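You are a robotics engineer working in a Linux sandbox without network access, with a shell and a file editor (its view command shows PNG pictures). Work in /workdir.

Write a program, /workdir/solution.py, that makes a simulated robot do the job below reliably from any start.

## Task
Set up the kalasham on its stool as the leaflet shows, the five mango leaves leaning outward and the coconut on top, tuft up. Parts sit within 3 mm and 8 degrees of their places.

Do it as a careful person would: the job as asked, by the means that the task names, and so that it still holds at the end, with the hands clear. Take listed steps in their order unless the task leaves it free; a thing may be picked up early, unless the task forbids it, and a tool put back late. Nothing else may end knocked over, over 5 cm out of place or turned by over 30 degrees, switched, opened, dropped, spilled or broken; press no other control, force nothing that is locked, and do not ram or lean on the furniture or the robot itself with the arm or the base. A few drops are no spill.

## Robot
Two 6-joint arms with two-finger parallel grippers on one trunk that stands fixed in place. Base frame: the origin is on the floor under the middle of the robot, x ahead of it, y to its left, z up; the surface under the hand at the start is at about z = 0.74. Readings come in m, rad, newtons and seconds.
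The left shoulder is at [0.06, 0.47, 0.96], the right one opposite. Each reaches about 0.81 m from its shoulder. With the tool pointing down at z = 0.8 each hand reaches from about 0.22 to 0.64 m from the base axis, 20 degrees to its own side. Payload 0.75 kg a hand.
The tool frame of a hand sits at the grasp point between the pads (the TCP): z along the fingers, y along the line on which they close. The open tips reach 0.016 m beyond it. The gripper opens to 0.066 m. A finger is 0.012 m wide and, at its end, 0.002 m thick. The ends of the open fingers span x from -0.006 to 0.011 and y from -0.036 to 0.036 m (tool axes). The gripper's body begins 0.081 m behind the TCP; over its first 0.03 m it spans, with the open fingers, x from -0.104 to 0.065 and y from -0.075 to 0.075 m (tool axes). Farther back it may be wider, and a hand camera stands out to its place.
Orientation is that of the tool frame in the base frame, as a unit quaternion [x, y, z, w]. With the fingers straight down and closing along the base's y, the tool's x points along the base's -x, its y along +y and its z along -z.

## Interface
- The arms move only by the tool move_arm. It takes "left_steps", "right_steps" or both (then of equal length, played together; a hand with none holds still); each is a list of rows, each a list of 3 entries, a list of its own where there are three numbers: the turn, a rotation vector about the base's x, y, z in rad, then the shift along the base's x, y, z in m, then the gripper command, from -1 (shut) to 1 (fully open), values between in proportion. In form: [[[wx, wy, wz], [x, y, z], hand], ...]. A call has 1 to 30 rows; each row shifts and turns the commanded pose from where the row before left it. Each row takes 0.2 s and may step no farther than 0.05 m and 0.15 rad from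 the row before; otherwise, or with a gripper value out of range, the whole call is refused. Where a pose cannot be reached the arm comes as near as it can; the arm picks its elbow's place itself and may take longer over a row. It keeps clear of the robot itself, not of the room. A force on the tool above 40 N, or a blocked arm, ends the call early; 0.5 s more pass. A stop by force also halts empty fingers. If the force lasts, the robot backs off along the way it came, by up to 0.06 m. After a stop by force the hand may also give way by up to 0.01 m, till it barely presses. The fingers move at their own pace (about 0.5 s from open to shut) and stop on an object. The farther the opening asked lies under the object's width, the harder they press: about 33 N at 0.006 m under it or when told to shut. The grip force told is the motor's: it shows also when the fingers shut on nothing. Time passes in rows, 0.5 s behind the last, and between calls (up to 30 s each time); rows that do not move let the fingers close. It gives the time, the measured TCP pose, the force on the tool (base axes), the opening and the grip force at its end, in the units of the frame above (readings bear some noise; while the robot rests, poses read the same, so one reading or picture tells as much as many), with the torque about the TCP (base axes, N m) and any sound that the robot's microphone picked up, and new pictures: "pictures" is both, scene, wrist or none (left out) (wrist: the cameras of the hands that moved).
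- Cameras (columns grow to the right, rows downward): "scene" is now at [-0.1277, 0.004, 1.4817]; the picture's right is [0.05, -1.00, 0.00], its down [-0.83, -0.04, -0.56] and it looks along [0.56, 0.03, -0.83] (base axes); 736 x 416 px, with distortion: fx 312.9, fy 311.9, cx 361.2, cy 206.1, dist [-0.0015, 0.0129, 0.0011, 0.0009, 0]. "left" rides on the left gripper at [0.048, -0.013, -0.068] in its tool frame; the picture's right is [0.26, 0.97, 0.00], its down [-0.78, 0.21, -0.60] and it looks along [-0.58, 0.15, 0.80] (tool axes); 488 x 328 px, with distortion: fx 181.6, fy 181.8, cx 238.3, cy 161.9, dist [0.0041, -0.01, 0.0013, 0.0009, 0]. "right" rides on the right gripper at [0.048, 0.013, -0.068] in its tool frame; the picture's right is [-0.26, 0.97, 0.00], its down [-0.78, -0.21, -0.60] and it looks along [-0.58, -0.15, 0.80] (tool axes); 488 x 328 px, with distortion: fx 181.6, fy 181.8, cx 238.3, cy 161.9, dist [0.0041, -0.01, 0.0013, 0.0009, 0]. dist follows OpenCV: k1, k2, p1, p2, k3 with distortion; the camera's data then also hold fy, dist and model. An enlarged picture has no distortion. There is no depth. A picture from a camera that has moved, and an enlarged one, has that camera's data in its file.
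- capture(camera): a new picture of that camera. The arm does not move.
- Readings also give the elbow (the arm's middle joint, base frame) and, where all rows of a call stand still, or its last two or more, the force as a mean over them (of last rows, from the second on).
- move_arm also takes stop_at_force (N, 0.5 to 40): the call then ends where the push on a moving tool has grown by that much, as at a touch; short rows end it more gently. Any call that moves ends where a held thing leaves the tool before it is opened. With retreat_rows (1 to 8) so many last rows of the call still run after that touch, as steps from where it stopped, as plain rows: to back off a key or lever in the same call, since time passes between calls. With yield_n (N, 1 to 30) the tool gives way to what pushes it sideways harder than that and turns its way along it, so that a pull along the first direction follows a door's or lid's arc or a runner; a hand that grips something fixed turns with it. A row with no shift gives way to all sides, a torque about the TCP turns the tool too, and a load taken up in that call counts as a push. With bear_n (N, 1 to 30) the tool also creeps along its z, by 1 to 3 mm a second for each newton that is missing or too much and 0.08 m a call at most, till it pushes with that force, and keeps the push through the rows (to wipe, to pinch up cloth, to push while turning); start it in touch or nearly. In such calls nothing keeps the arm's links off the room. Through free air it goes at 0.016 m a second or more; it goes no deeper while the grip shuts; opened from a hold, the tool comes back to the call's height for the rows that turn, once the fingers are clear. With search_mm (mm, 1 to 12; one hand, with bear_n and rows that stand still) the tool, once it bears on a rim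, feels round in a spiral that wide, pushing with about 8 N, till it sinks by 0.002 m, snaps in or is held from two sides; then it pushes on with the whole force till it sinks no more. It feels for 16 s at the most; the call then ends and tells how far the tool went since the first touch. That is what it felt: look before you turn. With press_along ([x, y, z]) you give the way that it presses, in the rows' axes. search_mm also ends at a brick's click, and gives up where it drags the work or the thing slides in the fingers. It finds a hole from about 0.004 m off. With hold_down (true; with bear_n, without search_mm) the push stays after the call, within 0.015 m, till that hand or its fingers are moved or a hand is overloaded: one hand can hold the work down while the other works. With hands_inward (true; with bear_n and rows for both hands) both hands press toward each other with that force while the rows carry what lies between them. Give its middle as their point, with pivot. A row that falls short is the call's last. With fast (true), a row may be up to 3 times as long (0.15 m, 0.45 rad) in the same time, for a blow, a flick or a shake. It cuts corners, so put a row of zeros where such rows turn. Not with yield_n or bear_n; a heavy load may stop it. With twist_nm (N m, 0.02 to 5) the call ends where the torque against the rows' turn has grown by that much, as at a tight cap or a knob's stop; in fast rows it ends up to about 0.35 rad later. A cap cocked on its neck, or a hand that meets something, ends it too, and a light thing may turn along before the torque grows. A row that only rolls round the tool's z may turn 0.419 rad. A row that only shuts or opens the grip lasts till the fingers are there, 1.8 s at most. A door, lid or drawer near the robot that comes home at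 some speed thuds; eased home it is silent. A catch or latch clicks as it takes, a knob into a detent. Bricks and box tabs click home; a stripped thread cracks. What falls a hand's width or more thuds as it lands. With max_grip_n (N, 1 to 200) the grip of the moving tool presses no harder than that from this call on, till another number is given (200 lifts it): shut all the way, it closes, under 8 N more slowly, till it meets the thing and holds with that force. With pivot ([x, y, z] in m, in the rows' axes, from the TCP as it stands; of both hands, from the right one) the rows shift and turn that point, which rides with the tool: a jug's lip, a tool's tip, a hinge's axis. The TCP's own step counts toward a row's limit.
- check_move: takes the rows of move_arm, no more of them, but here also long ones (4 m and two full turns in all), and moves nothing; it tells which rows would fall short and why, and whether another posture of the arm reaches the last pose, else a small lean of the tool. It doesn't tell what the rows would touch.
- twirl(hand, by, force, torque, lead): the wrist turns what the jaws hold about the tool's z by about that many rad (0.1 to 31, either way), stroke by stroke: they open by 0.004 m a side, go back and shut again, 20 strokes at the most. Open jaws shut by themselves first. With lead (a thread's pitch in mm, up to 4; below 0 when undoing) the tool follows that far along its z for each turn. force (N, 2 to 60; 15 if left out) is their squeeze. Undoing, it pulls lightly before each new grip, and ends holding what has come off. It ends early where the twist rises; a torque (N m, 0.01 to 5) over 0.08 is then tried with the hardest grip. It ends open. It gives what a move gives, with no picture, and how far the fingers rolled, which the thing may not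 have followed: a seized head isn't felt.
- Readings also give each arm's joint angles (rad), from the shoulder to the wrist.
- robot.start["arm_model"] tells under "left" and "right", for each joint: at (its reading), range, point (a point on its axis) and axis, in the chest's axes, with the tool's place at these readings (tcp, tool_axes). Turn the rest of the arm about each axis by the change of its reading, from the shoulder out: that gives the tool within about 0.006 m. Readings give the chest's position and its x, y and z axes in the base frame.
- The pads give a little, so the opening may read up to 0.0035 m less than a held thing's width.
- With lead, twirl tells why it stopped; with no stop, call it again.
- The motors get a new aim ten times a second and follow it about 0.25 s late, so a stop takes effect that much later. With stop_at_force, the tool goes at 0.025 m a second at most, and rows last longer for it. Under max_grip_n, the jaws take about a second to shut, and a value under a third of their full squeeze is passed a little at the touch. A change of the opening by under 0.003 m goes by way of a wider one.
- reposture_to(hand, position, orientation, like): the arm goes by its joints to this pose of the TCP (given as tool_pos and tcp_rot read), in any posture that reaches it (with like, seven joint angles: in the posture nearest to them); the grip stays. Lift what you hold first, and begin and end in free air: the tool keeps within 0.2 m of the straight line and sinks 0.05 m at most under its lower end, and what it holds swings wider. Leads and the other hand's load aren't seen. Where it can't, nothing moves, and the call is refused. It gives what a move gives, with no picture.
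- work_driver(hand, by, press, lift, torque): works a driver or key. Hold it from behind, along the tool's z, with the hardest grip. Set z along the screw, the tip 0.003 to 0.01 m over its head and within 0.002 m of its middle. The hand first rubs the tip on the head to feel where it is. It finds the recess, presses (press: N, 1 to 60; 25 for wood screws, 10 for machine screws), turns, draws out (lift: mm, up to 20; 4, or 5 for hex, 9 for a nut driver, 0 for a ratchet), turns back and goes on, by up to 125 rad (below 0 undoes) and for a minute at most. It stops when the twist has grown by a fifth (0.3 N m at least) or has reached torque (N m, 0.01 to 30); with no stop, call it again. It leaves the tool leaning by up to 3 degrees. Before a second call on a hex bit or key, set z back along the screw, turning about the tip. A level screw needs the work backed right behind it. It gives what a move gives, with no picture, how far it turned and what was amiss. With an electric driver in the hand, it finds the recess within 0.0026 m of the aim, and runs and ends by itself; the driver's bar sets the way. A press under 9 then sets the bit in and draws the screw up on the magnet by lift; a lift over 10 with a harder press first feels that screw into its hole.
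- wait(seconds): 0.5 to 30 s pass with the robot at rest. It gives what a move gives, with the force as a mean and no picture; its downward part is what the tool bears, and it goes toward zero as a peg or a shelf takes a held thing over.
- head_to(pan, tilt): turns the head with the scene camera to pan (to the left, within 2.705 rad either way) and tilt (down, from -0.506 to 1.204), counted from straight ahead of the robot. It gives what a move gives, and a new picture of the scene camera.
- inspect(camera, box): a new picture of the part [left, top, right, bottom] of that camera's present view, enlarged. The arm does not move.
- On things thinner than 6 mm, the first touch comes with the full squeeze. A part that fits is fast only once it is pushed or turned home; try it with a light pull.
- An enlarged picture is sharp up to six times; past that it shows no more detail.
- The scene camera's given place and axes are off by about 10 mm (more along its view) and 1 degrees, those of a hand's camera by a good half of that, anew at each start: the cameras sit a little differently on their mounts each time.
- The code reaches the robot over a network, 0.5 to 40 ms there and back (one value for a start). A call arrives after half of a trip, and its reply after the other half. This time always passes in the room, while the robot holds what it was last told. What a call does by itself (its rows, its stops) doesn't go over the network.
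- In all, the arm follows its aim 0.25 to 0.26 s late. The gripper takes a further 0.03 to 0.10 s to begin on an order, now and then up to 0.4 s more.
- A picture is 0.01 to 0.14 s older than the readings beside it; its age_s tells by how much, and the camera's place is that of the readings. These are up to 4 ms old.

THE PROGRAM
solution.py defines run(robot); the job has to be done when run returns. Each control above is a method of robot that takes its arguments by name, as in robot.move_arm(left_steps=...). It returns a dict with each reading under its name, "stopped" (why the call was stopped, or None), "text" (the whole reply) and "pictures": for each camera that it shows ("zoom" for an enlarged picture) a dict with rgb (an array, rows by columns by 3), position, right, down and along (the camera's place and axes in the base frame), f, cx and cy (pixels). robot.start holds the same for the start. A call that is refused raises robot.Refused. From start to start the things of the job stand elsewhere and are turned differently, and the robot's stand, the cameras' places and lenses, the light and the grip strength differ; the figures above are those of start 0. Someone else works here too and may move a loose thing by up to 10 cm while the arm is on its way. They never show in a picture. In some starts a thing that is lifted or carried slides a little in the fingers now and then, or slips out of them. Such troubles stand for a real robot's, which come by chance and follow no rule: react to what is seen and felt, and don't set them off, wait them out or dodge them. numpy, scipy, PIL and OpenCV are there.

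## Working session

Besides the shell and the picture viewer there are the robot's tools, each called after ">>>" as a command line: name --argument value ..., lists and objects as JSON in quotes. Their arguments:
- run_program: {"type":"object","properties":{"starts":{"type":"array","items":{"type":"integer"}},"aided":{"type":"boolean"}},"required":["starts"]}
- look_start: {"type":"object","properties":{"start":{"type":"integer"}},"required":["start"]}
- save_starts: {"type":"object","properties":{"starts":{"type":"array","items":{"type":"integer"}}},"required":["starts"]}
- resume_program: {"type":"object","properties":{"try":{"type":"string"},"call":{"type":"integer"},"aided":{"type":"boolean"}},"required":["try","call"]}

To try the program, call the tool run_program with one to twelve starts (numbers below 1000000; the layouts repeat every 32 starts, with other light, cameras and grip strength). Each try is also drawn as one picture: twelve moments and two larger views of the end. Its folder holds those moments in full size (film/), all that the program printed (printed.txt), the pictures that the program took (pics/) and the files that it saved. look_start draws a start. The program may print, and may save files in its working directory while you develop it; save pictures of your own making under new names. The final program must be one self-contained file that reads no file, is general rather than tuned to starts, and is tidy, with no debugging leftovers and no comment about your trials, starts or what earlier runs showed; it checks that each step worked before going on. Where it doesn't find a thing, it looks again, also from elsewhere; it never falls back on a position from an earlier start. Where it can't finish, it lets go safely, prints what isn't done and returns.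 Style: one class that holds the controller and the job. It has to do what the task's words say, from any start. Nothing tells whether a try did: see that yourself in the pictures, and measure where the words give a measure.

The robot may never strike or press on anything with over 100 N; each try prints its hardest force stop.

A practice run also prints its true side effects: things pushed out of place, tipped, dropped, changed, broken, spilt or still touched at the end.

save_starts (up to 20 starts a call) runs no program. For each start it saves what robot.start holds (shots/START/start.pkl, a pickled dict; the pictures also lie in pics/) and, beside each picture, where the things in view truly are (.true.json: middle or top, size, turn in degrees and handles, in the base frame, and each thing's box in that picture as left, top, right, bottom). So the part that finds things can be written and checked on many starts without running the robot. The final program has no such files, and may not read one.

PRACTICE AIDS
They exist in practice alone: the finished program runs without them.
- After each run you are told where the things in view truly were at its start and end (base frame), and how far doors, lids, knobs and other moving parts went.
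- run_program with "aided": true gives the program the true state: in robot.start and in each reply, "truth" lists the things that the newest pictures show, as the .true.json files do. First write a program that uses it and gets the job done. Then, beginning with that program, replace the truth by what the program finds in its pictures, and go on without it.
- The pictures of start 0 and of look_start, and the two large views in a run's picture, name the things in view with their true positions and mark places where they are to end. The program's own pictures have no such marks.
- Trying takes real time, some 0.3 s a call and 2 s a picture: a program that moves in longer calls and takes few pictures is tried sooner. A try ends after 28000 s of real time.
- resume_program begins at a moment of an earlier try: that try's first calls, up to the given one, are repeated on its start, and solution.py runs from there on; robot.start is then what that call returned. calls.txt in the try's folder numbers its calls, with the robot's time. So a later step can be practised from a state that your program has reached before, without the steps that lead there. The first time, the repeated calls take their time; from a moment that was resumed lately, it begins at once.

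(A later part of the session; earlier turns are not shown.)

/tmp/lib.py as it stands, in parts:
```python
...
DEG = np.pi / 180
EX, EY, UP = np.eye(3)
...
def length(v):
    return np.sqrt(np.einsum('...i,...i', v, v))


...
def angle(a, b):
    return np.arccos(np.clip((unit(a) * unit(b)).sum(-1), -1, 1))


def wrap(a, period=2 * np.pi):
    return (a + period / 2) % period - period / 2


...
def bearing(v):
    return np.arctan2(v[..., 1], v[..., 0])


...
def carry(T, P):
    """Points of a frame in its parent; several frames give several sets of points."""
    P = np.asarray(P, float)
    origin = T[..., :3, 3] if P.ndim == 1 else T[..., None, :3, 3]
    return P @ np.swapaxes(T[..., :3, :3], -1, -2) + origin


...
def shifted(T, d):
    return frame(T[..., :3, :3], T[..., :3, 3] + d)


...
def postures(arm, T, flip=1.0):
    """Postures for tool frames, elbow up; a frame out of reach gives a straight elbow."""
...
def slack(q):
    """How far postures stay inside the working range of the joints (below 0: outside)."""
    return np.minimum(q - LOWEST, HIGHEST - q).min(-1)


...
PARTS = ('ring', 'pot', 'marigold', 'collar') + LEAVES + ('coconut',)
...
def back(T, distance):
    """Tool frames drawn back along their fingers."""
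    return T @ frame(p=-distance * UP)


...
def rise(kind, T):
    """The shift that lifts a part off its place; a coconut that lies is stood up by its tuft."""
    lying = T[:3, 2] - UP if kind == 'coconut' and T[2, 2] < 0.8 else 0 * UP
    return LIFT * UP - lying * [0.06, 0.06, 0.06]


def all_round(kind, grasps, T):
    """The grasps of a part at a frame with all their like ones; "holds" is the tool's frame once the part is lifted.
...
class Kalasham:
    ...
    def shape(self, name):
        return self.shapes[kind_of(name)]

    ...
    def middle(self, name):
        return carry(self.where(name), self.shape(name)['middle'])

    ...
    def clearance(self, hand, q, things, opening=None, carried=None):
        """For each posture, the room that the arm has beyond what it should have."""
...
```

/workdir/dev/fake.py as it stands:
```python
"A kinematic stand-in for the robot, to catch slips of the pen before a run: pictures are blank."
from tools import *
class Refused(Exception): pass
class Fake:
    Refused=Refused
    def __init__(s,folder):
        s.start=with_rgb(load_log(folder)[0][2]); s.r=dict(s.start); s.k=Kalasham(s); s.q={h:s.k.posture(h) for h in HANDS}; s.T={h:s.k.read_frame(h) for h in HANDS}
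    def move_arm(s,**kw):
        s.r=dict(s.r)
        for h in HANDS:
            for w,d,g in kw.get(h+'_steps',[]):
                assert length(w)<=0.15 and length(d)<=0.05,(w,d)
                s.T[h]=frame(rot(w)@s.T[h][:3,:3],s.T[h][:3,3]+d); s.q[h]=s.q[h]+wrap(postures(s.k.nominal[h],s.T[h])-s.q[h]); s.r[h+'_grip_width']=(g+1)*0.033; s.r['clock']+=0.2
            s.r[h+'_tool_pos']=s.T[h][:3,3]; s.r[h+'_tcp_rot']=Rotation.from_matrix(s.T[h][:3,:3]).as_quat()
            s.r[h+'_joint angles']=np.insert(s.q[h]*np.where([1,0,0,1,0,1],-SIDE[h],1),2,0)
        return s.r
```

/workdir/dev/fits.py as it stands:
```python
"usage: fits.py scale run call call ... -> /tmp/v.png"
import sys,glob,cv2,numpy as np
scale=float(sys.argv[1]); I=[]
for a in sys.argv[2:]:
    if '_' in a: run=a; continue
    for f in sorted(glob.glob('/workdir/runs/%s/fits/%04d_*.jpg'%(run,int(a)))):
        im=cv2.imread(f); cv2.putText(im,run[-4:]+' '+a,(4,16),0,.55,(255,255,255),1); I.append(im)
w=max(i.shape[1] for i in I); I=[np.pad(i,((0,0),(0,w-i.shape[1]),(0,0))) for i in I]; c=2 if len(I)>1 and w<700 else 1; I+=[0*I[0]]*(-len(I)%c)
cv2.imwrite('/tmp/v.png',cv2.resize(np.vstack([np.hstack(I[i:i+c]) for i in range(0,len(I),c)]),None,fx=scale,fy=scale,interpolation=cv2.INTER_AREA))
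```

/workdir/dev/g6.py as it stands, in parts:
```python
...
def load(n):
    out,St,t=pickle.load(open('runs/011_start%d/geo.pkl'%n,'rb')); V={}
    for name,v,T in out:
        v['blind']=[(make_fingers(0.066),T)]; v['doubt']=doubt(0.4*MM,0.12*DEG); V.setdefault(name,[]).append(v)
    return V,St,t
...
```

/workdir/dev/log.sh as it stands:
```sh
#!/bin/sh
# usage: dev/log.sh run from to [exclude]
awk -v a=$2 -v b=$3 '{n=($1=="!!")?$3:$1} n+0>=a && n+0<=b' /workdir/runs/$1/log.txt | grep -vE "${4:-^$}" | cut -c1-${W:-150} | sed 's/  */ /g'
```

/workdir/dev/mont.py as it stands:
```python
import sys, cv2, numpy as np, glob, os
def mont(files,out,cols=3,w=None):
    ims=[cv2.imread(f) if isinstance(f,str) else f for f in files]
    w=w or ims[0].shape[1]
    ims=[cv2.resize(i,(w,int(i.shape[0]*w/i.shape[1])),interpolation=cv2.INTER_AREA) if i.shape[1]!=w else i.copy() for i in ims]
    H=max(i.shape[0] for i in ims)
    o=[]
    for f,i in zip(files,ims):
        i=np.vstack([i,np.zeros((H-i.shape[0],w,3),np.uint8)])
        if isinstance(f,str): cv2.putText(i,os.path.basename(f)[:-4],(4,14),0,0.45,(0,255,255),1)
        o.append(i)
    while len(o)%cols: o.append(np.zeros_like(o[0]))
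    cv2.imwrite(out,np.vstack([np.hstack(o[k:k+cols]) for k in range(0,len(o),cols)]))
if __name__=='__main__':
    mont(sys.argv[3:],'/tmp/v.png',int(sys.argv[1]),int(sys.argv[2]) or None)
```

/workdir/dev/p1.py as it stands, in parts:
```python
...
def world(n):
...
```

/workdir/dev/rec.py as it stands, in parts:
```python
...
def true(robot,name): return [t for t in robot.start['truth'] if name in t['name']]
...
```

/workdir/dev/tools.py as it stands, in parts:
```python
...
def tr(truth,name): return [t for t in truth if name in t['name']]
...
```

>>> run_program --starts '[64,61,65,68]' --aided true

```text
start 64: the program ran to its end; ended at 195 s after 87 calls; force stops 0; side effects: none; picture: runs/019_start64/film.png
truly, at the start (base frame, m): kalasham stool middle [0.497, -0.019, 0.764], turned -34.0 degrees; brass pot ring middle [0.333, 0.012, 0.759], turned 84.0 degrees; kalasham pot middle [0.525, 0.152, 0.798], turned 9.0 degrees; marigold ring middle [0.447, 0.361, 0.757], turned 4.0 degrees; brass leaf collar middle [0.376, -0.211, 0.765], turned -7.0 degrees; enamel mango leaf middle [0.553, -0.17, 0.797], turned 0.0 degrees; enamel mango leaf middle [0.428, -0.329, 0.751], turned 30.0 degrees; enamel mango leaf middle [0.583, -0.234, 0.751], turned -39.0 degrees; enamel mango leaf middle [0.61, -0.469, 0.741], turned -56.0 degrees; enamel mango leaf middle [0.577, -0.376, 0.746], turned -20.0 degrees; turmeric coconut middle [0.688, 0.288, 0.808], turned -59.0 degrees; red felt board middle [0.5, -0.01, 0.753], turned -90.0 degrees
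truly, at the end (base frame, m): kalasham stool middle [0.497, -0.019, 0.764], turned -34.0 degrees; brass pot ring middle [0.333, 0.012, 0.759], turned 84.0 degrees; kalasham pot middle [0.525, 0.152, 0.798], turned 9.0 degrees; marigold ring middle [0.447, 0.361, 0.757], turned 4.0 degrees; brass leaf collar middle [0.376, -0.211, 0.765], turned -7.0 degrees; enamel mango leaf middle [0.394, 0.136, 0.75], turned 31.0 degrees; enamel mango leaf middle [0.428, -0.329, 0.751], turned 30.0 degrees; enamel mango leaf middle [0.583, -0.234, 0.751], turned -39.0 degrees; enamel mango leaf middle [0.61, -0.469, 0.741], turned -56.0 degrees; enamel mango leaf middle [0.577, -0.376, 0.746], turned -20.0 degrees; turmeric coconut middle [0.688, 0.288, 0.808], turned -59.0 degrees; red felt board middle [0.5, -0.01, 0.753], turned -90.0 degrees

start 61: the program ran to its end; ended at 185 s after 81 calls; force stops 0; side effects: none; picture: runs/019_start61/film.png
truly, at the start (base frame, m): kalasham stool middle [0.533, -0.042, 0.764], turned -79.0 degrees; brass pot ring middle [0.308, 0.161, 0.76], turned 104.0 degrees; kalasham pot middle [0.559, 0.168, 0.798], turned -3.0 degrees; marigold ring middle [0.309, 0.335, 0.757], turned -101.0 degrees; brass leaf collar middle [0.315, -0.1, 0.765], turned 21.0 degrees; enamel mango leaf middle [0.353, -0.307, 0.751], turned -3.0 degrees; enamel mango leaf middle [0.447, -0.388, 0.747], turned -53.0 degrees; enamel mango leaf middle [0.566, -0.456, 0.741], turned -78.0 degrees; enamel mango leaf middle [0.575, -0.257, 0.747], turned -173.0 degrees; enamel mango leaf middle [0.503, -0.37, 0.797], turned 0.0 degrees; turmeric coconut middle [0.603, 0.282, 0.817], turned -2.0 degrees; red felt board middle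 [0.45, -0.01, 0.753], turned -90.0 degrees
truly, at the end (base frame, m): kalasham stool middle [0.533, -0.042, 0.764], turned -79.0 degrees; brass pot ring middle [0.308, 0.161, 0.76], turned 104.0 degrees; kalasham pot middle [0.559, 0.168, 0.798], turned -3.0 degrees; marigold ring middle [0.309, 0.335, 0.757], turned -100.0 degrees; brass leaf collar middle [0.315, -0.1, 0.765], turned 22.0 degrees; enamel mango leaf middle [0.353, -0.307, 0.751], turned -3.0 degrees; enamel mango leaf middle [0.447, -0.388, 0.747], turned -53.0 degrees; enamel mango leaf middle [0.566, -0.456, 0.741], turned -78.0 degrees; enamel mango leaf middle [0.575, -0.257, 0.747], turned -173.0 degrees; enamel mango leaf middle [0.425, -0.107, 0.751], turned -75.0 degrees; turmeric coconut middle [0.603, 0.282, 0.817], turned -2.0 degrees; red felt board middle [0.45, -0.01, 0.753], turned -90.0 degrees; kalasham leaflet middle [0.737, 0.008, 0.873], turned -92.0 degrees

start 65: the program ran to its end; ended at 173 s after 71 calls; force stops 0; side effects: none; picture: runs/019_start65/film.png
truly, at the start (base frame, m): kalasham stool middle [0.537, -0.031, 0.764], turned 76.0 degrees; brass pot ring middle [0.421, 0.168, 0.76], turned -80.0 degrees; kalasham pot middle [0.595, 0.169, 0.798], turned 38.0 degrees; marigold ring middle [0.387, 0.363, 0.757], turned 117.0 degrees; brass leaf collar middle [0.35, -0.231, 0.765], turned 27.0 degrees; enamel mango leaf middle [0.367, -0.018, 0.747], turned 102.0 degrees; enamel mango leaf middle [0.569, -0.198, 0.751], turned -34.0 degrees; enamel mango leaf middle [0.425, -0.328, 0.751], turned -116.0 degrees; enamel mango leaf middle [0.574, -0.361, 0.748], turned -108.0 degrees; enamel mango leaf middle [0.627, -0.358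, 0.746], turned -31.0 degrees; turmeric coconut middle [0.57, 0.509, 0.774], turned 8.0 degrees; red felt board middle [0.5, -0.01, 0.753], turned -90.0 degrees
truly, at the end (base frame, m): kalasham stool middle [0.537, -0.031, 0.764], turned 76.0 degrees; brass pot ring middle [0.421, 0.168, 0.76], turned -80.0 degrees; kalasham pot middle [0.595, 0.169, 0.798], turned 38.0 degrees; marigold ring middle [0.387, 0.363, 0.757], turned 117.0 degrees; brass leaf collar middle [0.35, -0.231, 0.765], turned 27.0 degrees; enamel mango leaf middle [0.367, -0.018, 0.747], turned 102.0 degrees; enamel mango leaf middle [0.569, -0.198, 0.751], turned -34.0 degrees; enamel mango leaf middle [0.425, -0.328, 0.751], turned -116.0 degrees; enamel mango leaf middle [0.574, -0.361, 0.748], turned -108.0 degrees; enamel mango leaf middle [0.627, -0.358, 0.746], turned -32.0 degrees; turmeric coconut middle [0.421, 0.173, 0.825], turned -9.0 degrees; red felt board middle [0.5, -0.01, 0.753], turned -90.0 degrees; kalasham leaflet middle [0.779, 0.05, 0.873], turned -89.0 degrees

start 68: the program crashed; ended at 164 s after 63 calls; force stops 0; side effects: none; picture: runs/019_start68/film.png
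truly, at the start (base frame, m): kalasham stool middle [0.503, 0.001, 0.764], turned -173.0 degrees; brass pot ring middle [0.359, 0.061, 0.76], turned -148.0 degrees; kalasham pot middle [0.521, 0.184, 0.798], turned -96.0 degrees; marigold ring middle [0.386, 0.37, 0.757], turned -60.0 degrees; brass leaf collar middle [0.378, -0.232, 0.765], turned -125.0 degrees; enamel mango leaf middle [0.486, -0.116, 0.751], turned 25.0 degrees; enamel mango leaf middle [0.319, -0.044, 0.746], turned -132.0 degrees; enamel mango leaf middle [0.533, -0.302, 0.751], turned -97.0 degrees; enamel mango leaf middle [0.612, -0.237, 0.747], turned -3.0 degrees; enamel mango leaf middle [0.502, -0.417, 0.741], turned -14.0 degrees; turmeric coconut middle [0.548, 0.506, 0.773], turned -160.0 degrees; red felt board middle [0.45, -0.01, 0.753], turned -90.0 degrees
truly, at the end (base frame, m): kalasham stool middle [0.503, 0.001, 0.764], turned -173.0 degrees; brass pot ring middle [0.359, 0.061, 0.76], turned -148.0 degrees; kalasham pot middle [0.525, 0.195, 0.798], turned -102.0 degrees; marigold ring middle [0.386, 0.37, 0.757], turned -60.0 degrees; brass leaf collar middle [0.378, -0.232, 0.765], turned -125.0 degrees; enamel mango leaf middle [0.486, -0.116, 0.751], turned 25.0 degrees; enamel mango leaf middle [0.319, -0.044, 0.746], turned -132.0 degrees; enamel mango leaf middle [0.533, -0.302, 0.751], turned -97.0 degrees; enamel mango leaf middle [0.612, -0.237, 0.747], turned -3.0 degrees; enamel mango leaf middle [0.502, -0.417, 0.741], turned -14.0 degrees; turmeric coconut middle [0.396, 0.181, 0.783], turned -10.0 degrees
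Traceback (most recent call last):
  File "solution.py", line 2519, in run
    attempt(k.put_down,h); attempt(k.rest,h); attempt(k.locate,name); break
                                              ~~~~~~~^^^^^^^^^^^^^^^
  File "solution.py", line 2510, in attempt
    try: return f(*a)
                ~^^^^
  File "solution.py", line 1777, in locate
    spot = self.middle(name)
  File "solution.py", line 1485, in middle
    return carry(self.where(name), self.shape(name)['middle'])
                 ~~~~~~~~~~^^^^^^
  File "solution.py", line 1473, in where
    return self.at[name] if hand is None else self.tool(hand) @ self.held[hand][1]
           ~~~~~~~^^^^^^
KeyError: 'coconut'
```

```bash
cd /workdir; for s in 64 61 65 68; do echo "== $s"; dev/log.sh 019_start$s 45 200 "see (pot|collar|marigold|ring)"; done
```

```text
== 64
 53 114s calibrated True [-0.005 0.004 0. ]
 53 114s see coconut scene ['coconut 0.89 err[ 3 -1 0] tilt 0/0']
 53 114s see leaf scene ['leaf1 0.85 err[ 0 -1 -4] tilt 2/2', 'leaf2 0.88 err[-3 0 1] tilt 67/66', 'leaf3 0.87 err[-4 0 1] tilt 65/64', 'leaf4
 53 114s {'coconut': '0', 'pot': '0', 'collar': '2', 'marigold': '0', 'ring': '12', 'leaf1': '2', 'leaf2': '67', 'leaf3': '65', 'leaf4': '55', 'leaf
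 56 135s see leaf right ['leaf1 0.82 err[-1 -1 -2] tilt 1/2', 'leaf2 0.84 err[-4 0 1] tilt 65/66']
 56 135s approach right leaf1 w2 tip [ 6. 4. 35.] cost 2.2
 59 144s fit leaf1 0.78 0.92/39 0.84/89 moved 1.9mm 1.5° err[-2 -1 -1] tilt 1/2
 59 144s approach right leaf1 w34 tip [21. 0. 49.] cost 8.2
 63 152s fit leaf1 0.79 0.83/68 0.90/40 moved 1.7mm 0.8° err[-2 0 -2] tilt 2/2
 66 159s settle x2 [0.1 0.5 0.1]
 68 163s grip right miss [-0.7 -0.1 -0.5] -> [ 0.7 0.2 -0.4] w 32.3 F 33.2 lean 48
 69 164s draw [ 536.5 -174. 812. ] [-4.7, -2.6, 3.3] 7.7 w 33.1
 70 166s draw [ 536.4 -173.4 812.6] [2.3, 3.7, -8.7] 7.4 w 33.1
 71 167s draw [ 536.4 -173.4 813. ] [3.6, 6.0, -8.5] 7.5 w 33.1
 72 168s draw [ 536.4 -173.1 814. ] [2.4, 3.4, -8.7] 7.5 w 33.1
 73 169s draw [ 538.1 -173.3 821.4] [1.8, 0.8, -4.3] 7.5 w 33.1
 74 170s draw [ 538.4 -173.3 830.6] [0.0, -0.1, -5.2] 6.9 w 33.1
 75 172s draw [ 538.6 -173.1 831.6] [0.0, 0.6, -3.5] 30.3 w 32.5
 78 174s load leaf1 0.70 0.74/70 0.99/2 tries 1 shift [ 0.2 -0.6 -0.1] turn [ 2. 4. -2.] w 32.5 err[-1 -1 -1] tilt 5/5
 78 174s put down right
 80 181s settle x1 [-1.6 0.8 0.8]
 82 185s grip right miss [-0.4 0.9 1.9] -> [-1.1 1.5 1.1] w 42.5 F 0.1 lean 48
 87 195s see leaf left ['leaf1 0.85 err[1 1 0] tilt 54/55']
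 87 195s cpu 41.335936722
== 61
 51 109s calibrated True [-0.004 -0.001 0. ]
 51 109s see coconut scene ['coconut 0.85 err[1 1 0] tilt 2/0']
 51 109s see leaf scene ['leaf1 0.84 err[ 1 -2 -4] tilt 2/2', 'leaf2 0.86 err[-1 1 0] tilt 65/65', 'leaf3 0.83 err[-6 6 6] tilt 56/55', 'leaf4
 51 109s {'coconut': '2', 'pot': '0', 'collar': '2', 'marigold': '1', 'ring': '0', 'leaf1': '2', 'leaf2': '65', 'leaf3': '56', 'leaf4': '65', 'leaf5
 54 131s see leaf right ['leaf1 0.87 err[-1 1 0] tilt 66/65', 'leaf2 0.81 err[ 0 -1 -2] tilt 1/2']
 54 131s approach right leaf2 w2 tip [ 6. 4. 35.] cost 2.2
 57 143s fit leaf2 0.73 0.76/52 0.82/88 moved 2.2mm 2.4° err[-2 -1 -2] tilt 2/2
 61 152s settle x3 [ 0.7 -0.4 -0.2]
 63 155s grip right miss [ 1.8 -0.1 0.4] -> [1.6 0.1 0.8] w 1.7 F 33.1 lean 56
 64 157s draw [ 488.9 -375.4 797.1] [10.4, -2.7, -0.5] 7.0 w 2.1
 65 158s draw [ 489.1 -375. 801.1] [1.1, -0.7, -4.1] 6.9 w 2.1
 66 159s draw [ 489.8 -375.2 805.8] [9.3, -1.6, -5.8] 7.5 w 2.5
 67 160s draw [ 490.6 -374.6 813.4] [10.5, -2.1, -4.6] 7.3 w 2.2
 68 161s draw [ 491. -374.4 821.3] [10.2, -0.7, -5.1] 7.1 w 2.2
 69 163s draw [ 490.4 -374. 822.3] [5.0, 0.2, -4.2] 32.9 w 1.6
 72 165s load leaf2 0.72 0.85/32 0.80/83 tries 1 shift [0.4 0.9 1. ] turn [-1. 1. 3.] w 1.6 err[-3 -2 -2] tilt 4/3
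 72 165s put down right
 74 172s settle x1 [-0. -1.2 0.6]
 76 176s grip right miss [ 0. -1.3 1.2] -> [ 0.1 -0.7 -1. ] w 11.6 F 0.0 lean 56
 81 185s see leaf right ['leaf2 0.77 err[-1 0 0] tilt 65/66']
 81 185s cpu 43.409812992
== 65
 47 108s calibrated True [-0.005 0.003 0. ]
 47 108s see coconut scene ['coconut 0.89 err[4 2 0] tilt 109/109']
 47 108s see leaf scene ['leaf1 0.83 err[-5 2 3] tilt 53/57', 'leaf2 0.87 err[0 1 1] tilt 63/64', 'leaf3 0.76 err[-2 1 2] tilt 68/66', 'leaf4 
 47 108s {'coconut': '109', 'pot': '1', 'collar': '2', 'marigold': '2', 'ring': '2', 'leaf1': '53', 'leaf2': '63', 'leaf3': '68', 'leaf4': '61', 'le
 50 130s see coconut left ['coconut 0.86 err[3 1 0] tilt 109/109']
 50 130s approach left coconut w28 tip [ 10. -0. 122.] cost 0.0
 53 136s fit coconut 0.78 0.75/120 0.86/134 moved 3.0mm 0.6° err[1 1 0] tilt 109/109
 57 144s settle x3 [-0.1 0.1 -0.6]
 59 148s grip left miss [ 0.1 0.6 -0.6] -> [-0.1 0.5 -0.7] w 28.4 F 29.3 lean 19
 62 152s load coconut 0.60 0.72/85 0.58/122 tries 1 shift [ 0.8 -0.6 -3. ] turn [ 0. 16. 2.] w 28.4 err[ 2 -4 -1] tilt 5/16
 62 152s put down left
 64 160s settle x1 [1.1 0.6 2.1]
 66 164s grip left miss [ 0.1 -3.9 8.9] -> [ 0.7 -3.7 6.3] w 38.3 F 0.1 lean 15
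 71 173s see coconut left ['coconut 0.70 err[3 3 0] tilt 15/11']
 71 173s cpu 35.414416198
== 68
 48 111s calibrated True [-0.005 0.002 0. ]
 48 111s see coconut scene ['coconut 0.91 err[0 1 1] tilt 108/108']
 48 111s see leaf scene ['leaf1 0.90 err[1 1 0] tilt 59/60', 'leaf2 0.84 err[-8 2 7] tilt 56/55', 'leaf3 0.86 err[-2 1 0] tilt 65/65', 'leaf4 
 48 111s {'coconut': '108', 'pot': '0', 'collar': '2', 'marigold': '1', 'ring': '1', 'leaf1': '59', 'leaf2': '56', 'leaf3': '65', 'leaf4': '65', 'le
 51 134s see coconut left ['coconut 0.87 err[0 1 1] tilt 108/108']
 51 134s approach left coconut w28 tip [ 4. -1. 115.] cost 0.3
 54 139s fit coconut 0.77 0.74/118 0.85/136 moved 1.2mm 0.4° err[0 2 1] tilt 108/108
 56 143s settle x1 [ 0.6 -1. -0.2]
 58 147s grip left miss [ 1.8 -0.3 1.1] -> [ 1.3 -0.6 0.2] w 28.3 F 33.7 lean 64
 61 152s load coconut 0.47 0.35/50 0.61/114 tries 9 shift [ 4.6 -0.7 1.4] turn [ 3. 13. -2.] w 27.6 err[-2 -7 9] tilt 12/20
 61 152s put down left
!! call 62 stopped in row 21 (left hand): the held thing left the tool; the commanded pose is now the measured one ['heard: thud']
 62 160s SETBACK Setback: the left arm stopped: stopped in row 21 (left hand): the held thing left the tool; the commanded pose is now the measured 
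```

```bash
cd /workdir; python3 dev/fits.py 1 019_start65 53 62 019_start68 54 61
```

```text
(no output)
```

View /tmp/v.png

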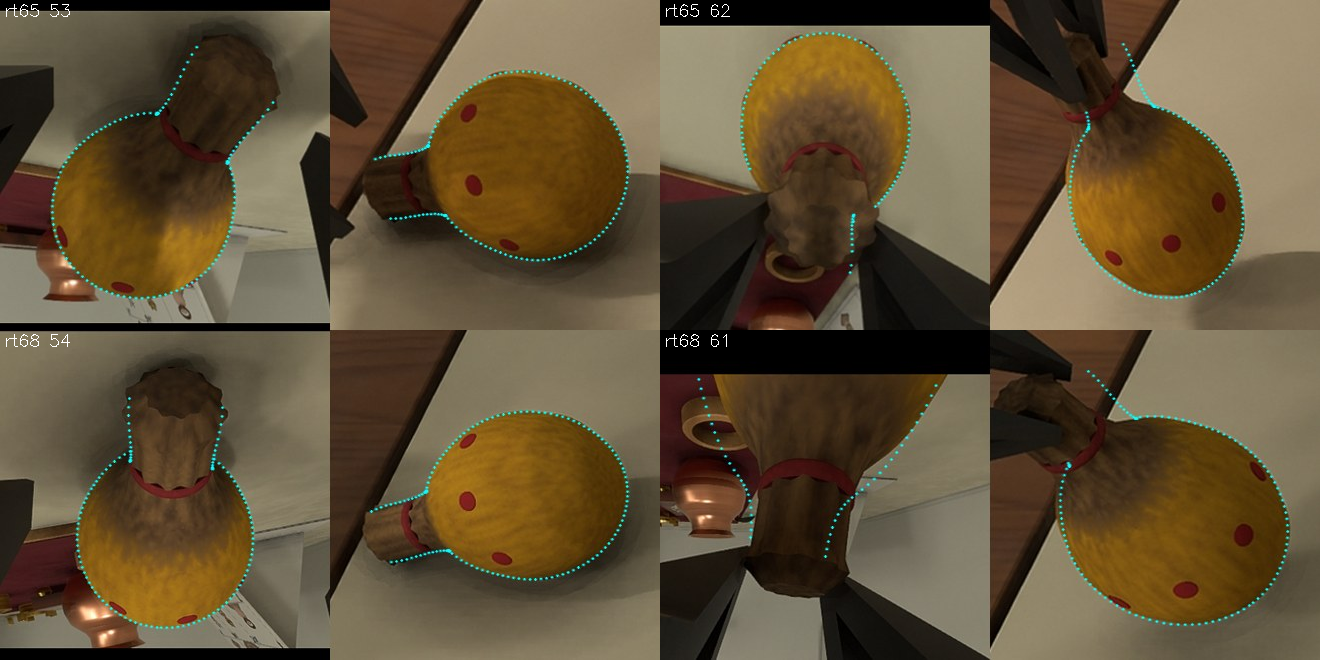

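View /workdir/runs/019_start68/film.png

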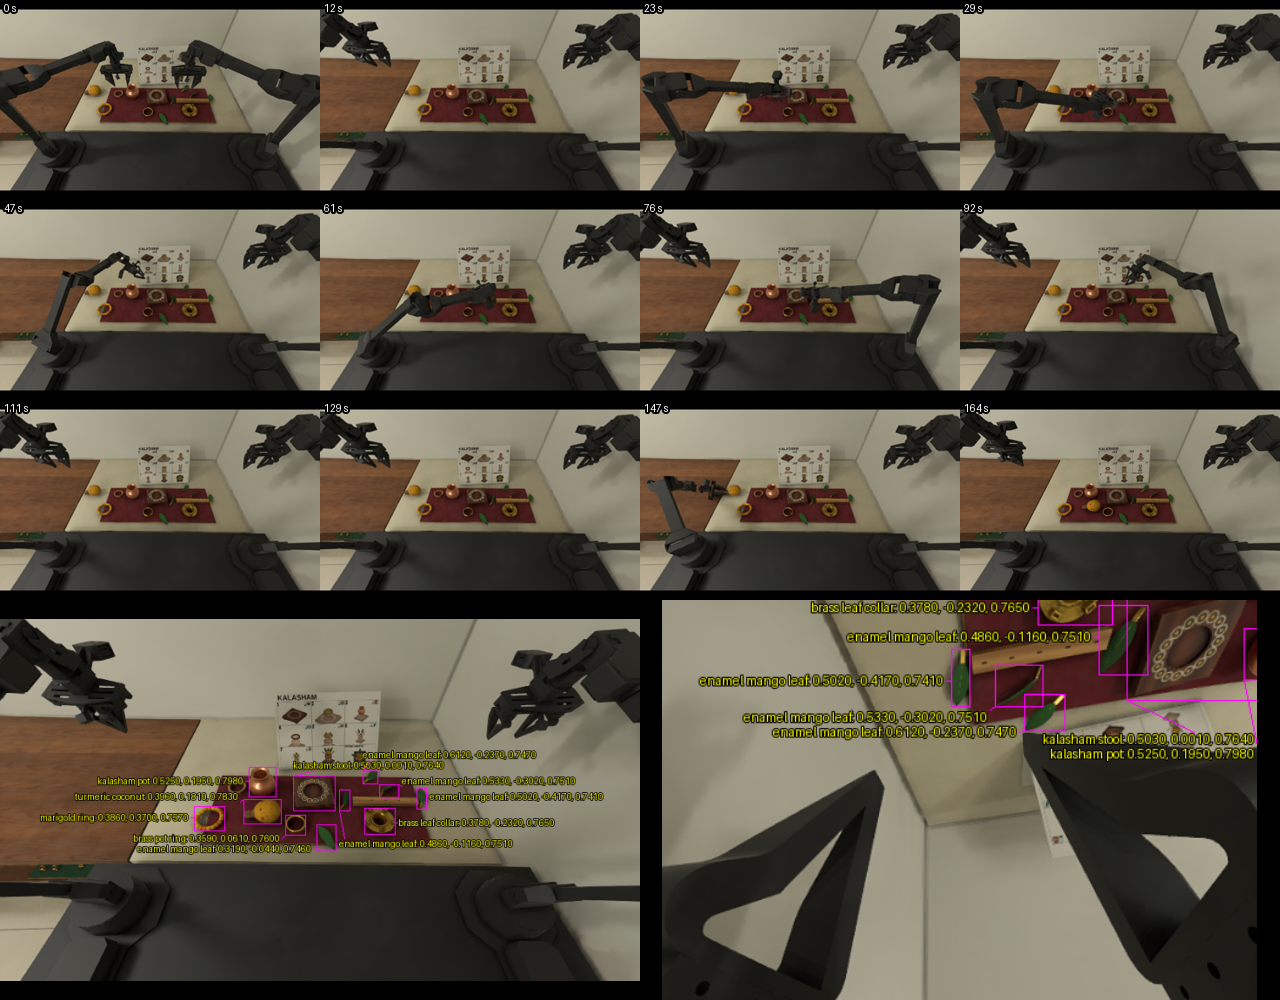

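```bash
cd /workdir; export OMP_NUM_THREADS=1 OPENBLAS_NUM_THREADS=1; cat > /tmp/a.py <<'E'
import sys; sys.path.insert(0,'/workdir/dev')
from p1 import *
for n in range(32):
    k=world(n); T=k.at['coconut']; m=k.middle('coconut'); tuft=carry(T,(0,0,.115))
    sh=k.arm['left']['shoulder']
    print(n,'mid',m.round(3),'tilt %3.0f'%(angle(T[:3,2],UP)/DEG),'tuft',tuft.round(3),'dist %.3f'%length((tuft-sh)[:2]),'dir rel %4.0f'%(wrap(bearing(T[:3,2])-bearing(m-sh))/DEG),'board x %.2f'%k.at['board'][0,3], 'stool',k.at['stool'][:2,3].round(3))
E
python3 /tmp/a.py; cat src/b_arm.py
```

```text
0 mid [0.688 0.288 0.808] tilt   0 tuft [0.688 0.288 0.855] dist 0.654 dir rel   16 board x 0.50 stool [ 0.497 -0.019]
1 mid [0.57  0.509 0.774] tilt 109 tuft [0.614 0.515 0.759] dist 0.556 dir rel    4 board x 0.50 stool [ 0.537 -0.031]
2 mid [0.6   0.153 0.817] tilt   0 tuft [0.6   0.153 0.864] dist 0.626 dir rel   30 board x 0.50 stool [ 0.552 -0.035]
3 mid [0.741 0.202 0.773] tilt 108 tuft [0.753 0.245 0.759] dist 0.729 dir rel   95 board x 0.49 stool [ 0.384 -0.091]
4 mid [0.547 0.506 0.773] tilt 108 tuft [0.505 0.491 0.759] dist 0.445 dir rel -164 board x 0.45 stool [0.503 0.001]
5 mid [0.45  0.318 0.817] tilt   0 tuft [0.45  0.318 0.864] dist 0.419 dir rel   21 board x 0.45 stool [ 0.484 -0.027]
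6 mid [0.608 0.253 0.817] tilt   0 tuft [0.608 0.253 0.864] dist 0.589 dir rel   22 board x 0.45 stool [ 0.389 -0.063]
7 mid [0.592 0.385 0.817] tilt   0 tuft [0.592 0.385 0.864] dist 0.539 dir rel    9 board x 0.45 stool [0.471 0.012]
8 mid [0.552 0.431 0.773] tilt 108 tuft [0.508 0.437 0.759] dist 0.449 dir rel  177 board x 0.50 stool [ 0.51  -0.078]
9 mid [0.653 0.23  0.817] tilt   0 tuft [0.653 0.23  0.864] dist 0.640 dir rel   22 board x 0.50 stool [ 0.53 -0.06]
10 mid [0.802 0.278 0.773] tilt 108 tuft [0.806 0.323 0.759] dist 0.760 dir rel  100 board x 0.49 stool [ 0.522 -0.005]
11 mid [0.646 0.232 0.817] tilt   0 tuft [0.646 0.232 0.864] dist 0.633 dir rel   22 board x 0.50 stool [ 0.559 -0.071]
12 mid [0.545 0.375 0.817] tilt   0 tuft [0.545 0.375 0.864] dist 0.494 dir rel   11 board x 0.45 stool [0.497 0.004]
13 mid [0.488 0.367 0.817] tilt   0 tuft [0.488 0.367 0.864] dist 0.440 dir rel   14 board x 0.45 stool [0.495 0.013]
14 mid [0.642 0.332 0.808] tilt   0 tuft [0.642 0.332 0.855] dist 0.598 dir rel   13 board x 0.44 stool [0.474 0.026]
15 mid [0.482 0.499 0.773] tilt 108 tuft [0.456 0.535 0.759] dist 0.401 dir rel  122 board x 0.45 stool [ 0.503 -0.011]
16 mid [0.37  0.349 0.817] tilt   0 tuft [0.37  0.349 0.864] dist 0.333 dir rel   21 board x 0.49 stool [ 0.562 -0.031]
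17 mid [0.601 0.298 0.817] tilt   0 tuft [0.601 0.298 0.864] dist 0.568 dir rel   18 board x 0.49 stool [ 0.488 -0.039]
18 mid [0.617 0.321 0.817] tilt   0 tuft [0.617 0.321 0.864] dist 0.577 dir rel   15 board x 0.50 stool [ 0.566 -0.08 ]
19 mid [0.535 0.3   0.82 ] tilt   0 tuft [0.535 0.3   0.867] dist 0.504 dir rel   20 board x 0.45 stool [ 0.431 -0.031]
20 mid [0.383 0.03  0.817] tilt   0 tuft [0.383 0.03  0.864] dist 0.546 dir rel   54 board x 0.49 stool [0.538 0.027]
21 mid [0.595 0.5   0.774] tilt 109 tuft [0.626 0.531 0.759] dist 0.570 dir rel   42 board x 0.44 stool [0.355 0.001]
22 mid [0.579 0.281 0.817] tilt   0 tuft [0.579 0.281 0.864] dist 0.552 dir rel   20 board x 0.50 stool [ 0.38  -0.092]
23 mid [0.621 0.472 0.773] tilt 108 tuft [0.664 0.459 0.759] dist 0.604 dir rel  -17 board x 0.51 stool [ 0.473 -0.053]
24 mid [0.578 0.33  0.817] tilt   0 tuft [0.578 0.33  0.864] dist 0.537 dir rel   15 board x 0.49 stool [ 0.479 -0.038]
25 mid [0.735 0.322 0.774] tilt 109 tuft [0.769 0.351 0.759] dist 0.719 dir rel   52 board x 0.45 stool [ 0.345 -0.005]
26 mid [0.545 0.419 0.773] tilt 108 tuft [0.589 0.428 0.759] dist 0.531 dir rel   17 board x 0.50 stool [ 0.53 -0.06]
27 mid [0.735 0.271 0.773] tilt 108 tuft [0.703 0.303 0.759] dist 0.665 dir rel  151 board x 0.45 stool [ 0.467 -0.004]
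28 mid [0.476 0.363 0.817] tilt   0 tuft [0.476 0.363 0.864] dist 0.430 dir rel   14 board x 0.45 stool [0.527 0.007]
29 mid [0.603 0.282 0.817] tilt   0 tuft [0.603 0.282 0.864] dist 0.575 dir rel   19 board x 0.45 stool [ 0.533 -0.042]
30 mid [0.656 0.365 0.817] tilt   0 tuft [0.656 0.365 0.864] dist 0.605 dir rel   10 board x 0.50 stool [ 0.585 -0.02 ]
31 mid [0.602 0.36  0.817] tilt   0 tuft [0.602 0.36  0.864] dist 0.553 dir rel   11 board x 0.50 stool [ 0.485 -0.012]
# ---------------------------------------------------------------- arms
# Postures are six motor angles: waist, shoulder, elbow, forearm roll, wrist pitch, wrist roll. An arm is
# a dict of its dimensions; its "errors" say how the real one differs from the one that the readings assume.

HANDS = ('left', 'right')
SIDE = {'left': 1.0, 'right': -1.0}
OTHER = {'left': 'right', 'right': 'left'}
LOWEST = np.array([-2.0, -1.2, 0.42, -2.95, 0.22, -2.95])
HIGHEST = np.array([2.0, 1.17, 2.85, 2.95, 2.1, 2.95])
WRIST_TO_TCP = 0.1997
FLANGE = np.array([[0, 0, 1.0], [0, 1, 0], [-1, 0, 0]])
# Expected size of the errors: joint zeros, shoulder place, link lengths, camera shift, camera turn.
ERROR_SPREAD = np.r_[[0.015] * 3, [0.05] * 3, [4 * MM] * 3, [2 * MM] * 3, [6 * MM] * 3, [0.01] * 3]
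# How far the soft joints trail their aim, give way per metre of lever, and must move to slide again.
FRICTION = np.array([4.5, 12, 5, 2, 2, 4]) / 1000
SAG = np.array([0, 50, 25, 120, 50, 0]) / 1000
RUN_UP = np.array([10, 16, 16, 30, 26, 30]) / 1000


def make_arm(hand, mount, errors=np.zeros(len(ERROR_SPREAD))):
    return dict(zero=errors[:6], shoulder=np.array([0.06, 0.47 * SIDE[hand], 0.96]) + errors[6:9],
                links=np.array([0.06, 0.3, 0.3]) + errors[9:12],
                mount=frame(rot(errors[15:18]) @ mount[:3, :3], mount[:3, 3] + errors[12:15]))


def linkage(arm, q):
    """Tool frames and elbow places for postures."""
    q = np.asarray(q, float) + arm['zero']
    ahead, upper, fore = arm['links']
    waist = spin(2, q[..., 0])
    elbow = arm['shoulder'] + waist @ spin(1, q[..., 1]) @ np.array([ahead, 0, upper])
    forearm = waist @ spin(1, q[..., 1] + q[..., 2] - np.pi / 2)
    hand = forearm @ spin(0, q[..., 3]) @ spin(1, q[..., 4]) @ spin(0, q[..., 5])
    return frame(hand @ FLANGE, elbow + forearm[..., 0] * fore + hand[..., 0] * WRIST_TO_TCP), elbow


def postures(arm, T, flip=1.0):
    """Postures for tool frames, elbow up; a frame out of reach gives a straight elbow."""
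    ahead, upper, fore = arm['links']
    long, bend = np.hypot(ahead, upper), np.arctan2(ahead, upper)
    wrist = T[..., :3, 3] - T[..., :3, 2] * WRIST_TO_TCP - arm['shoulder']
    waist = np.arctan2(wrist[..., 1], wrist[..., 0])
    fold = np.arccos(np.clip((length(wrist) ** 2 - long ** 2 - fore ** 2) / (2 * long * fore), -1, 1))
    shoulder = (np.arctan2(length(wrist[..., :2]), wrist[..., 2]) - bend
                - np.arctan2(fore * np.sin(fold), long + fore * np.cos(fold)))
    M = spin(1, np.pi / 2 - shoulder - fold - bend) @ spin(2, -waist) @ T[..., :3, :3] @ FLANGE.T
    return np.stack([waist, shoulder, fold + bend, np.arctan2(flip * M[..., 1, 0], -flip * M[..., 2, 0]),
                     flip * np.arccos(np.clip(M[..., 0, 0], -1, 1)),
                     np.arctan2(flip * M[..., 0, 1], flip * M[..., 0, 2])], -1) - arm['zero']


def levers(arm, q, point):
    """How fast each joint raises a point of the tool."""
    return (carry(linkage(arm, q + 1e-4 * np.eye(6))[0], point) - carry(linkage(arm, q)[0], point))[:, 2] / 1e-4


def slack(q):
    """How far postures stay inside the working range of the joints (below 0: outside)."""
    return np.minimum(q - LOWEST, HIGHEST - q).min(-1)


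def rest_posture(hand):
    return np.array([-0.1 * SIDE[hand], -0.3, 1.6, 0, 1.6, 0])


def travel(a, b):
    """A measure of the way between postures, about in metres."""
    return length((a - b) * [0.5, 0.5, 0.35, 0.12, 0.2, 0.08])
```

```bash
cd /workdir; export OMP_NUM_THREADS=1 OPENBLAS_NUM_THREADS=1; cat > /tmp/a.py <<'E'
import sys; sys.path.insert(0,'/workdir/dev')
from p1 import *
for n in (3,10,23,25):
    k=world(n); T=k.at['coconut']; g=all_round('coconut',k.grasps['coconut'],T); tools=T@g['at']
    t=json.load(open(glob.glob(f'shots/{n}/pics/*scene.true.json')[0]))['things']; print(n,[(x['centre'],x['yaw']) for x in tr(t,'leaflet')],k.at['leaflet'][:3,3])
    q=postures(k.arm['left'],np.stack([back(tools,f) for f in (0,.01,.025,.06)],1)); ok=slack(q).min(1)>0.04; print(' reach',ok.sum())
    F={}
    for name in k.at:
        F[name]=np.min([k.clearance('left',q[ok,i],[(k.shape(name),k.at[name])],g['opening'][ok]) for i in range(4)],0)
    loose=[x for x in F if x not in PARTS[:-1]]
    tot=np.min([F[x] for x in loose],0)
    for i in np.argsort(-tot)[:4]: print('  lean %.0f roll %.0f'%(angle(tools[ok][i,:3,2],-UP)/DEG,np.arcsin(abs(tools[ok][i,2,1]))/DEG),{x:round(F[x][i]*1000,1) for x in F if F[x][i]<.003},'lift %.2f'%slack(postures(k.arm['left'],shifted(tools[ok][i],rise('coconut',T)))))
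E
python3 /tmp/a.py; python3 dev/mont.py 2 736 shots/3/pics/*scene.png shots/10/pics/*scene.png shots/23/pics/*scene.png shots/25/pics/*scene.png
```

```text
3 [] [ 0.707 -0.059  0.74 ]
 reach 0
10 [] [ 0.712 -0.008  0.74 ]
 reach 0
23 [] [ 0.725 -0.054  0.74 ]
 reach 113
  lean 18 roll 14 {'coconut': np.float64(-0.6)} lift 0.20
  lean 12 roll 0 {'coconut': np.float64(-0.6)} lift 0.17
  lean 12 roll 0 {'coconut': np.float64(-2.0)} lift 0.17
  lean 18 roll 14 {'table': np.float64(0.7), 'coconut': np.float64(-2.0)} lift 0.20
25 [] [ 0.67 -0.01  0.74]
 reach 0
```

View /tmp/v.png

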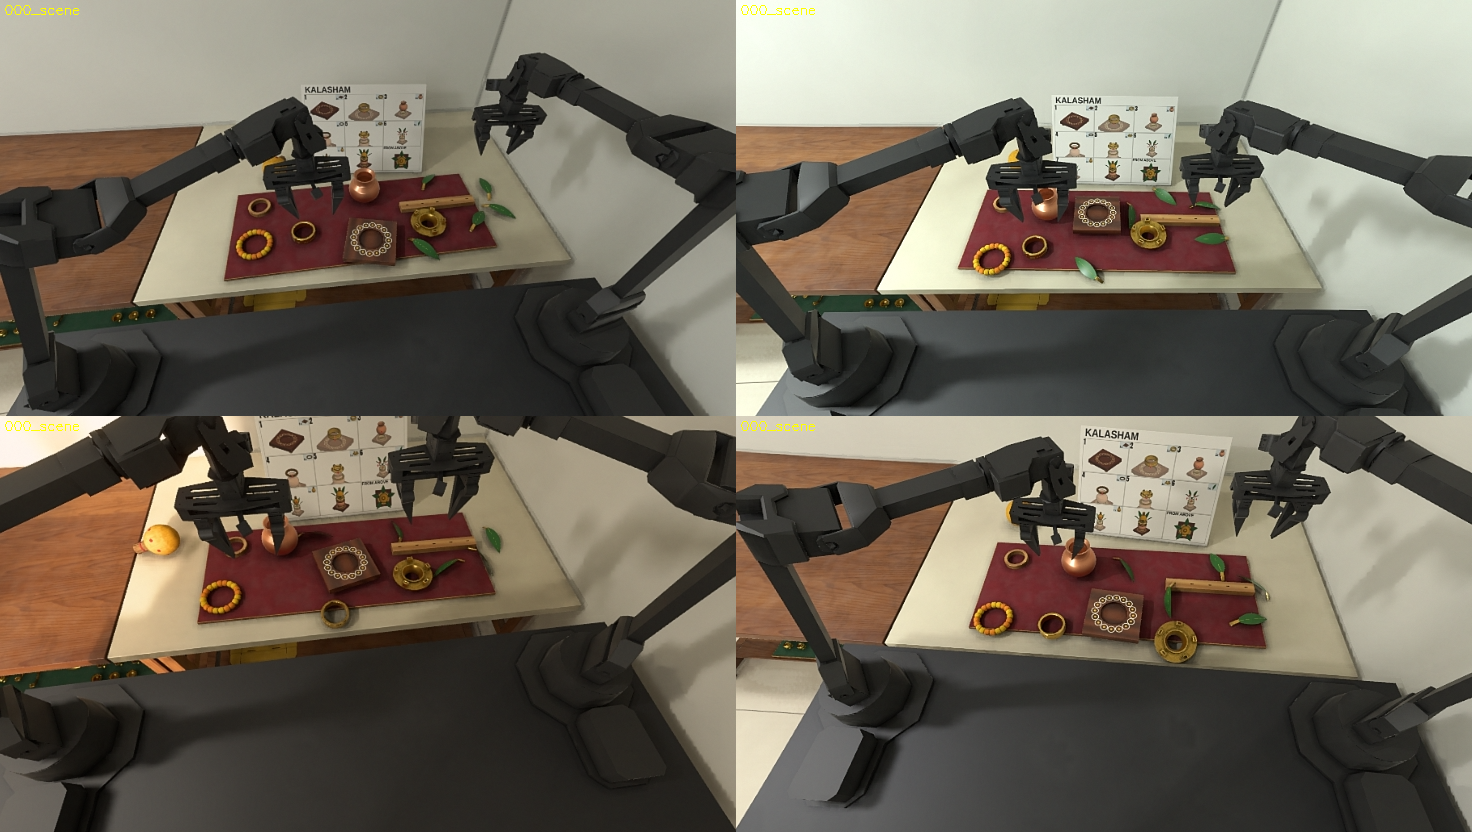

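```bash
cd /workdir; export OMP_NUM_THREADS=1 OPENBLAS_NUM_THREADS=1; for d in runs/*; do echo -n "$(basename $d):$(ls $d/snap 2>/dev/null | wc -l) "; done; echo; python3 - <<'E'
import pickle
s=pickle.load(open('shots/3/start.pkl','rb'))
m=s['arm_model']['left']
print(m if len(str(m))<1500 else str(m)[:1500])
E
```

```text
001_start0:0 004_start0:0 005_start0:0 006_start0:0 006_start22:0 006_start25:0 007_start3:0 008_start0:0 008_start22:0 009_start32:0 009_start33:0 009_start34:0 009_start35:0 009_start36:0 009_start37:0 009_start38:0 009_start39:0 009_start40:0 009_start41:0 009_start42:0 009_start43:0 010_start32:0 010_start33:0 011_start34:0 011_start39:0 012_start32:21 012_start37:17 012_start39:12 012_start41:20 013_start32:44 013_start37:37 013_start39:44 013_start41:39 014_start32:30 014_start37:28 014_start39:31 014_start41:30 015_start32:46 015_start34:73 015_start37:65 015_start39:59 015_start41:20 015_start44:47 016_start32:39 016_start34:148 016_start37:61 016_start39:153 016_start41:50 016_start44:80 017_start39:53 018_start32:106 018_start37:164 018_start39:120 018_start44:92 019_start61:6 019_start64:7 019_start65:6 019_start68:5 
{'at': [1.08612, 0.48852, 0.0, 0.93497, 0.00122, 1.74219, 1.08036], 'range': [[-3.05433, 3.05433], [-1.81514, 1.22173], [0.0, 0.0], [0.03491, 3.10669], [-3.05433, 3.05433], [-1.8326, 2.19911], [-3.05433, 3.05433]], 'point': [[0.06, 0.47, -0.048], [0.06, 0.47, 0.0], [0.06, 0.47, 0.0], [0.1501, 0.2989, 0.237], [0.2423, 0.1239, 0.2663], [0.2883, 0.0363, 0.281], [0.2871, 0.0385, 0.1763]], 'axis': [[0.0, 0.0, -1.0], [0.8848, 0.4659, 0.0], [0.0, 0.0, 0.0], [0.8848, 0.4659, 0.0], [-0.4608, 0.8753, -0.1468], [0.8849, 0.4657, -0.0012], [0.0123, -0.0208, 0.9997]], 'slides': [False, False, False, False, False, False, False], 'tcp': [0.286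, 0.0405, 0.0813], 'tool_axes': [[-0.9999, 0.0051, 0.0116], [0.0053, 0.9998, 0.0208], [-0.0115, 0.0208, -0.9997]]}
```

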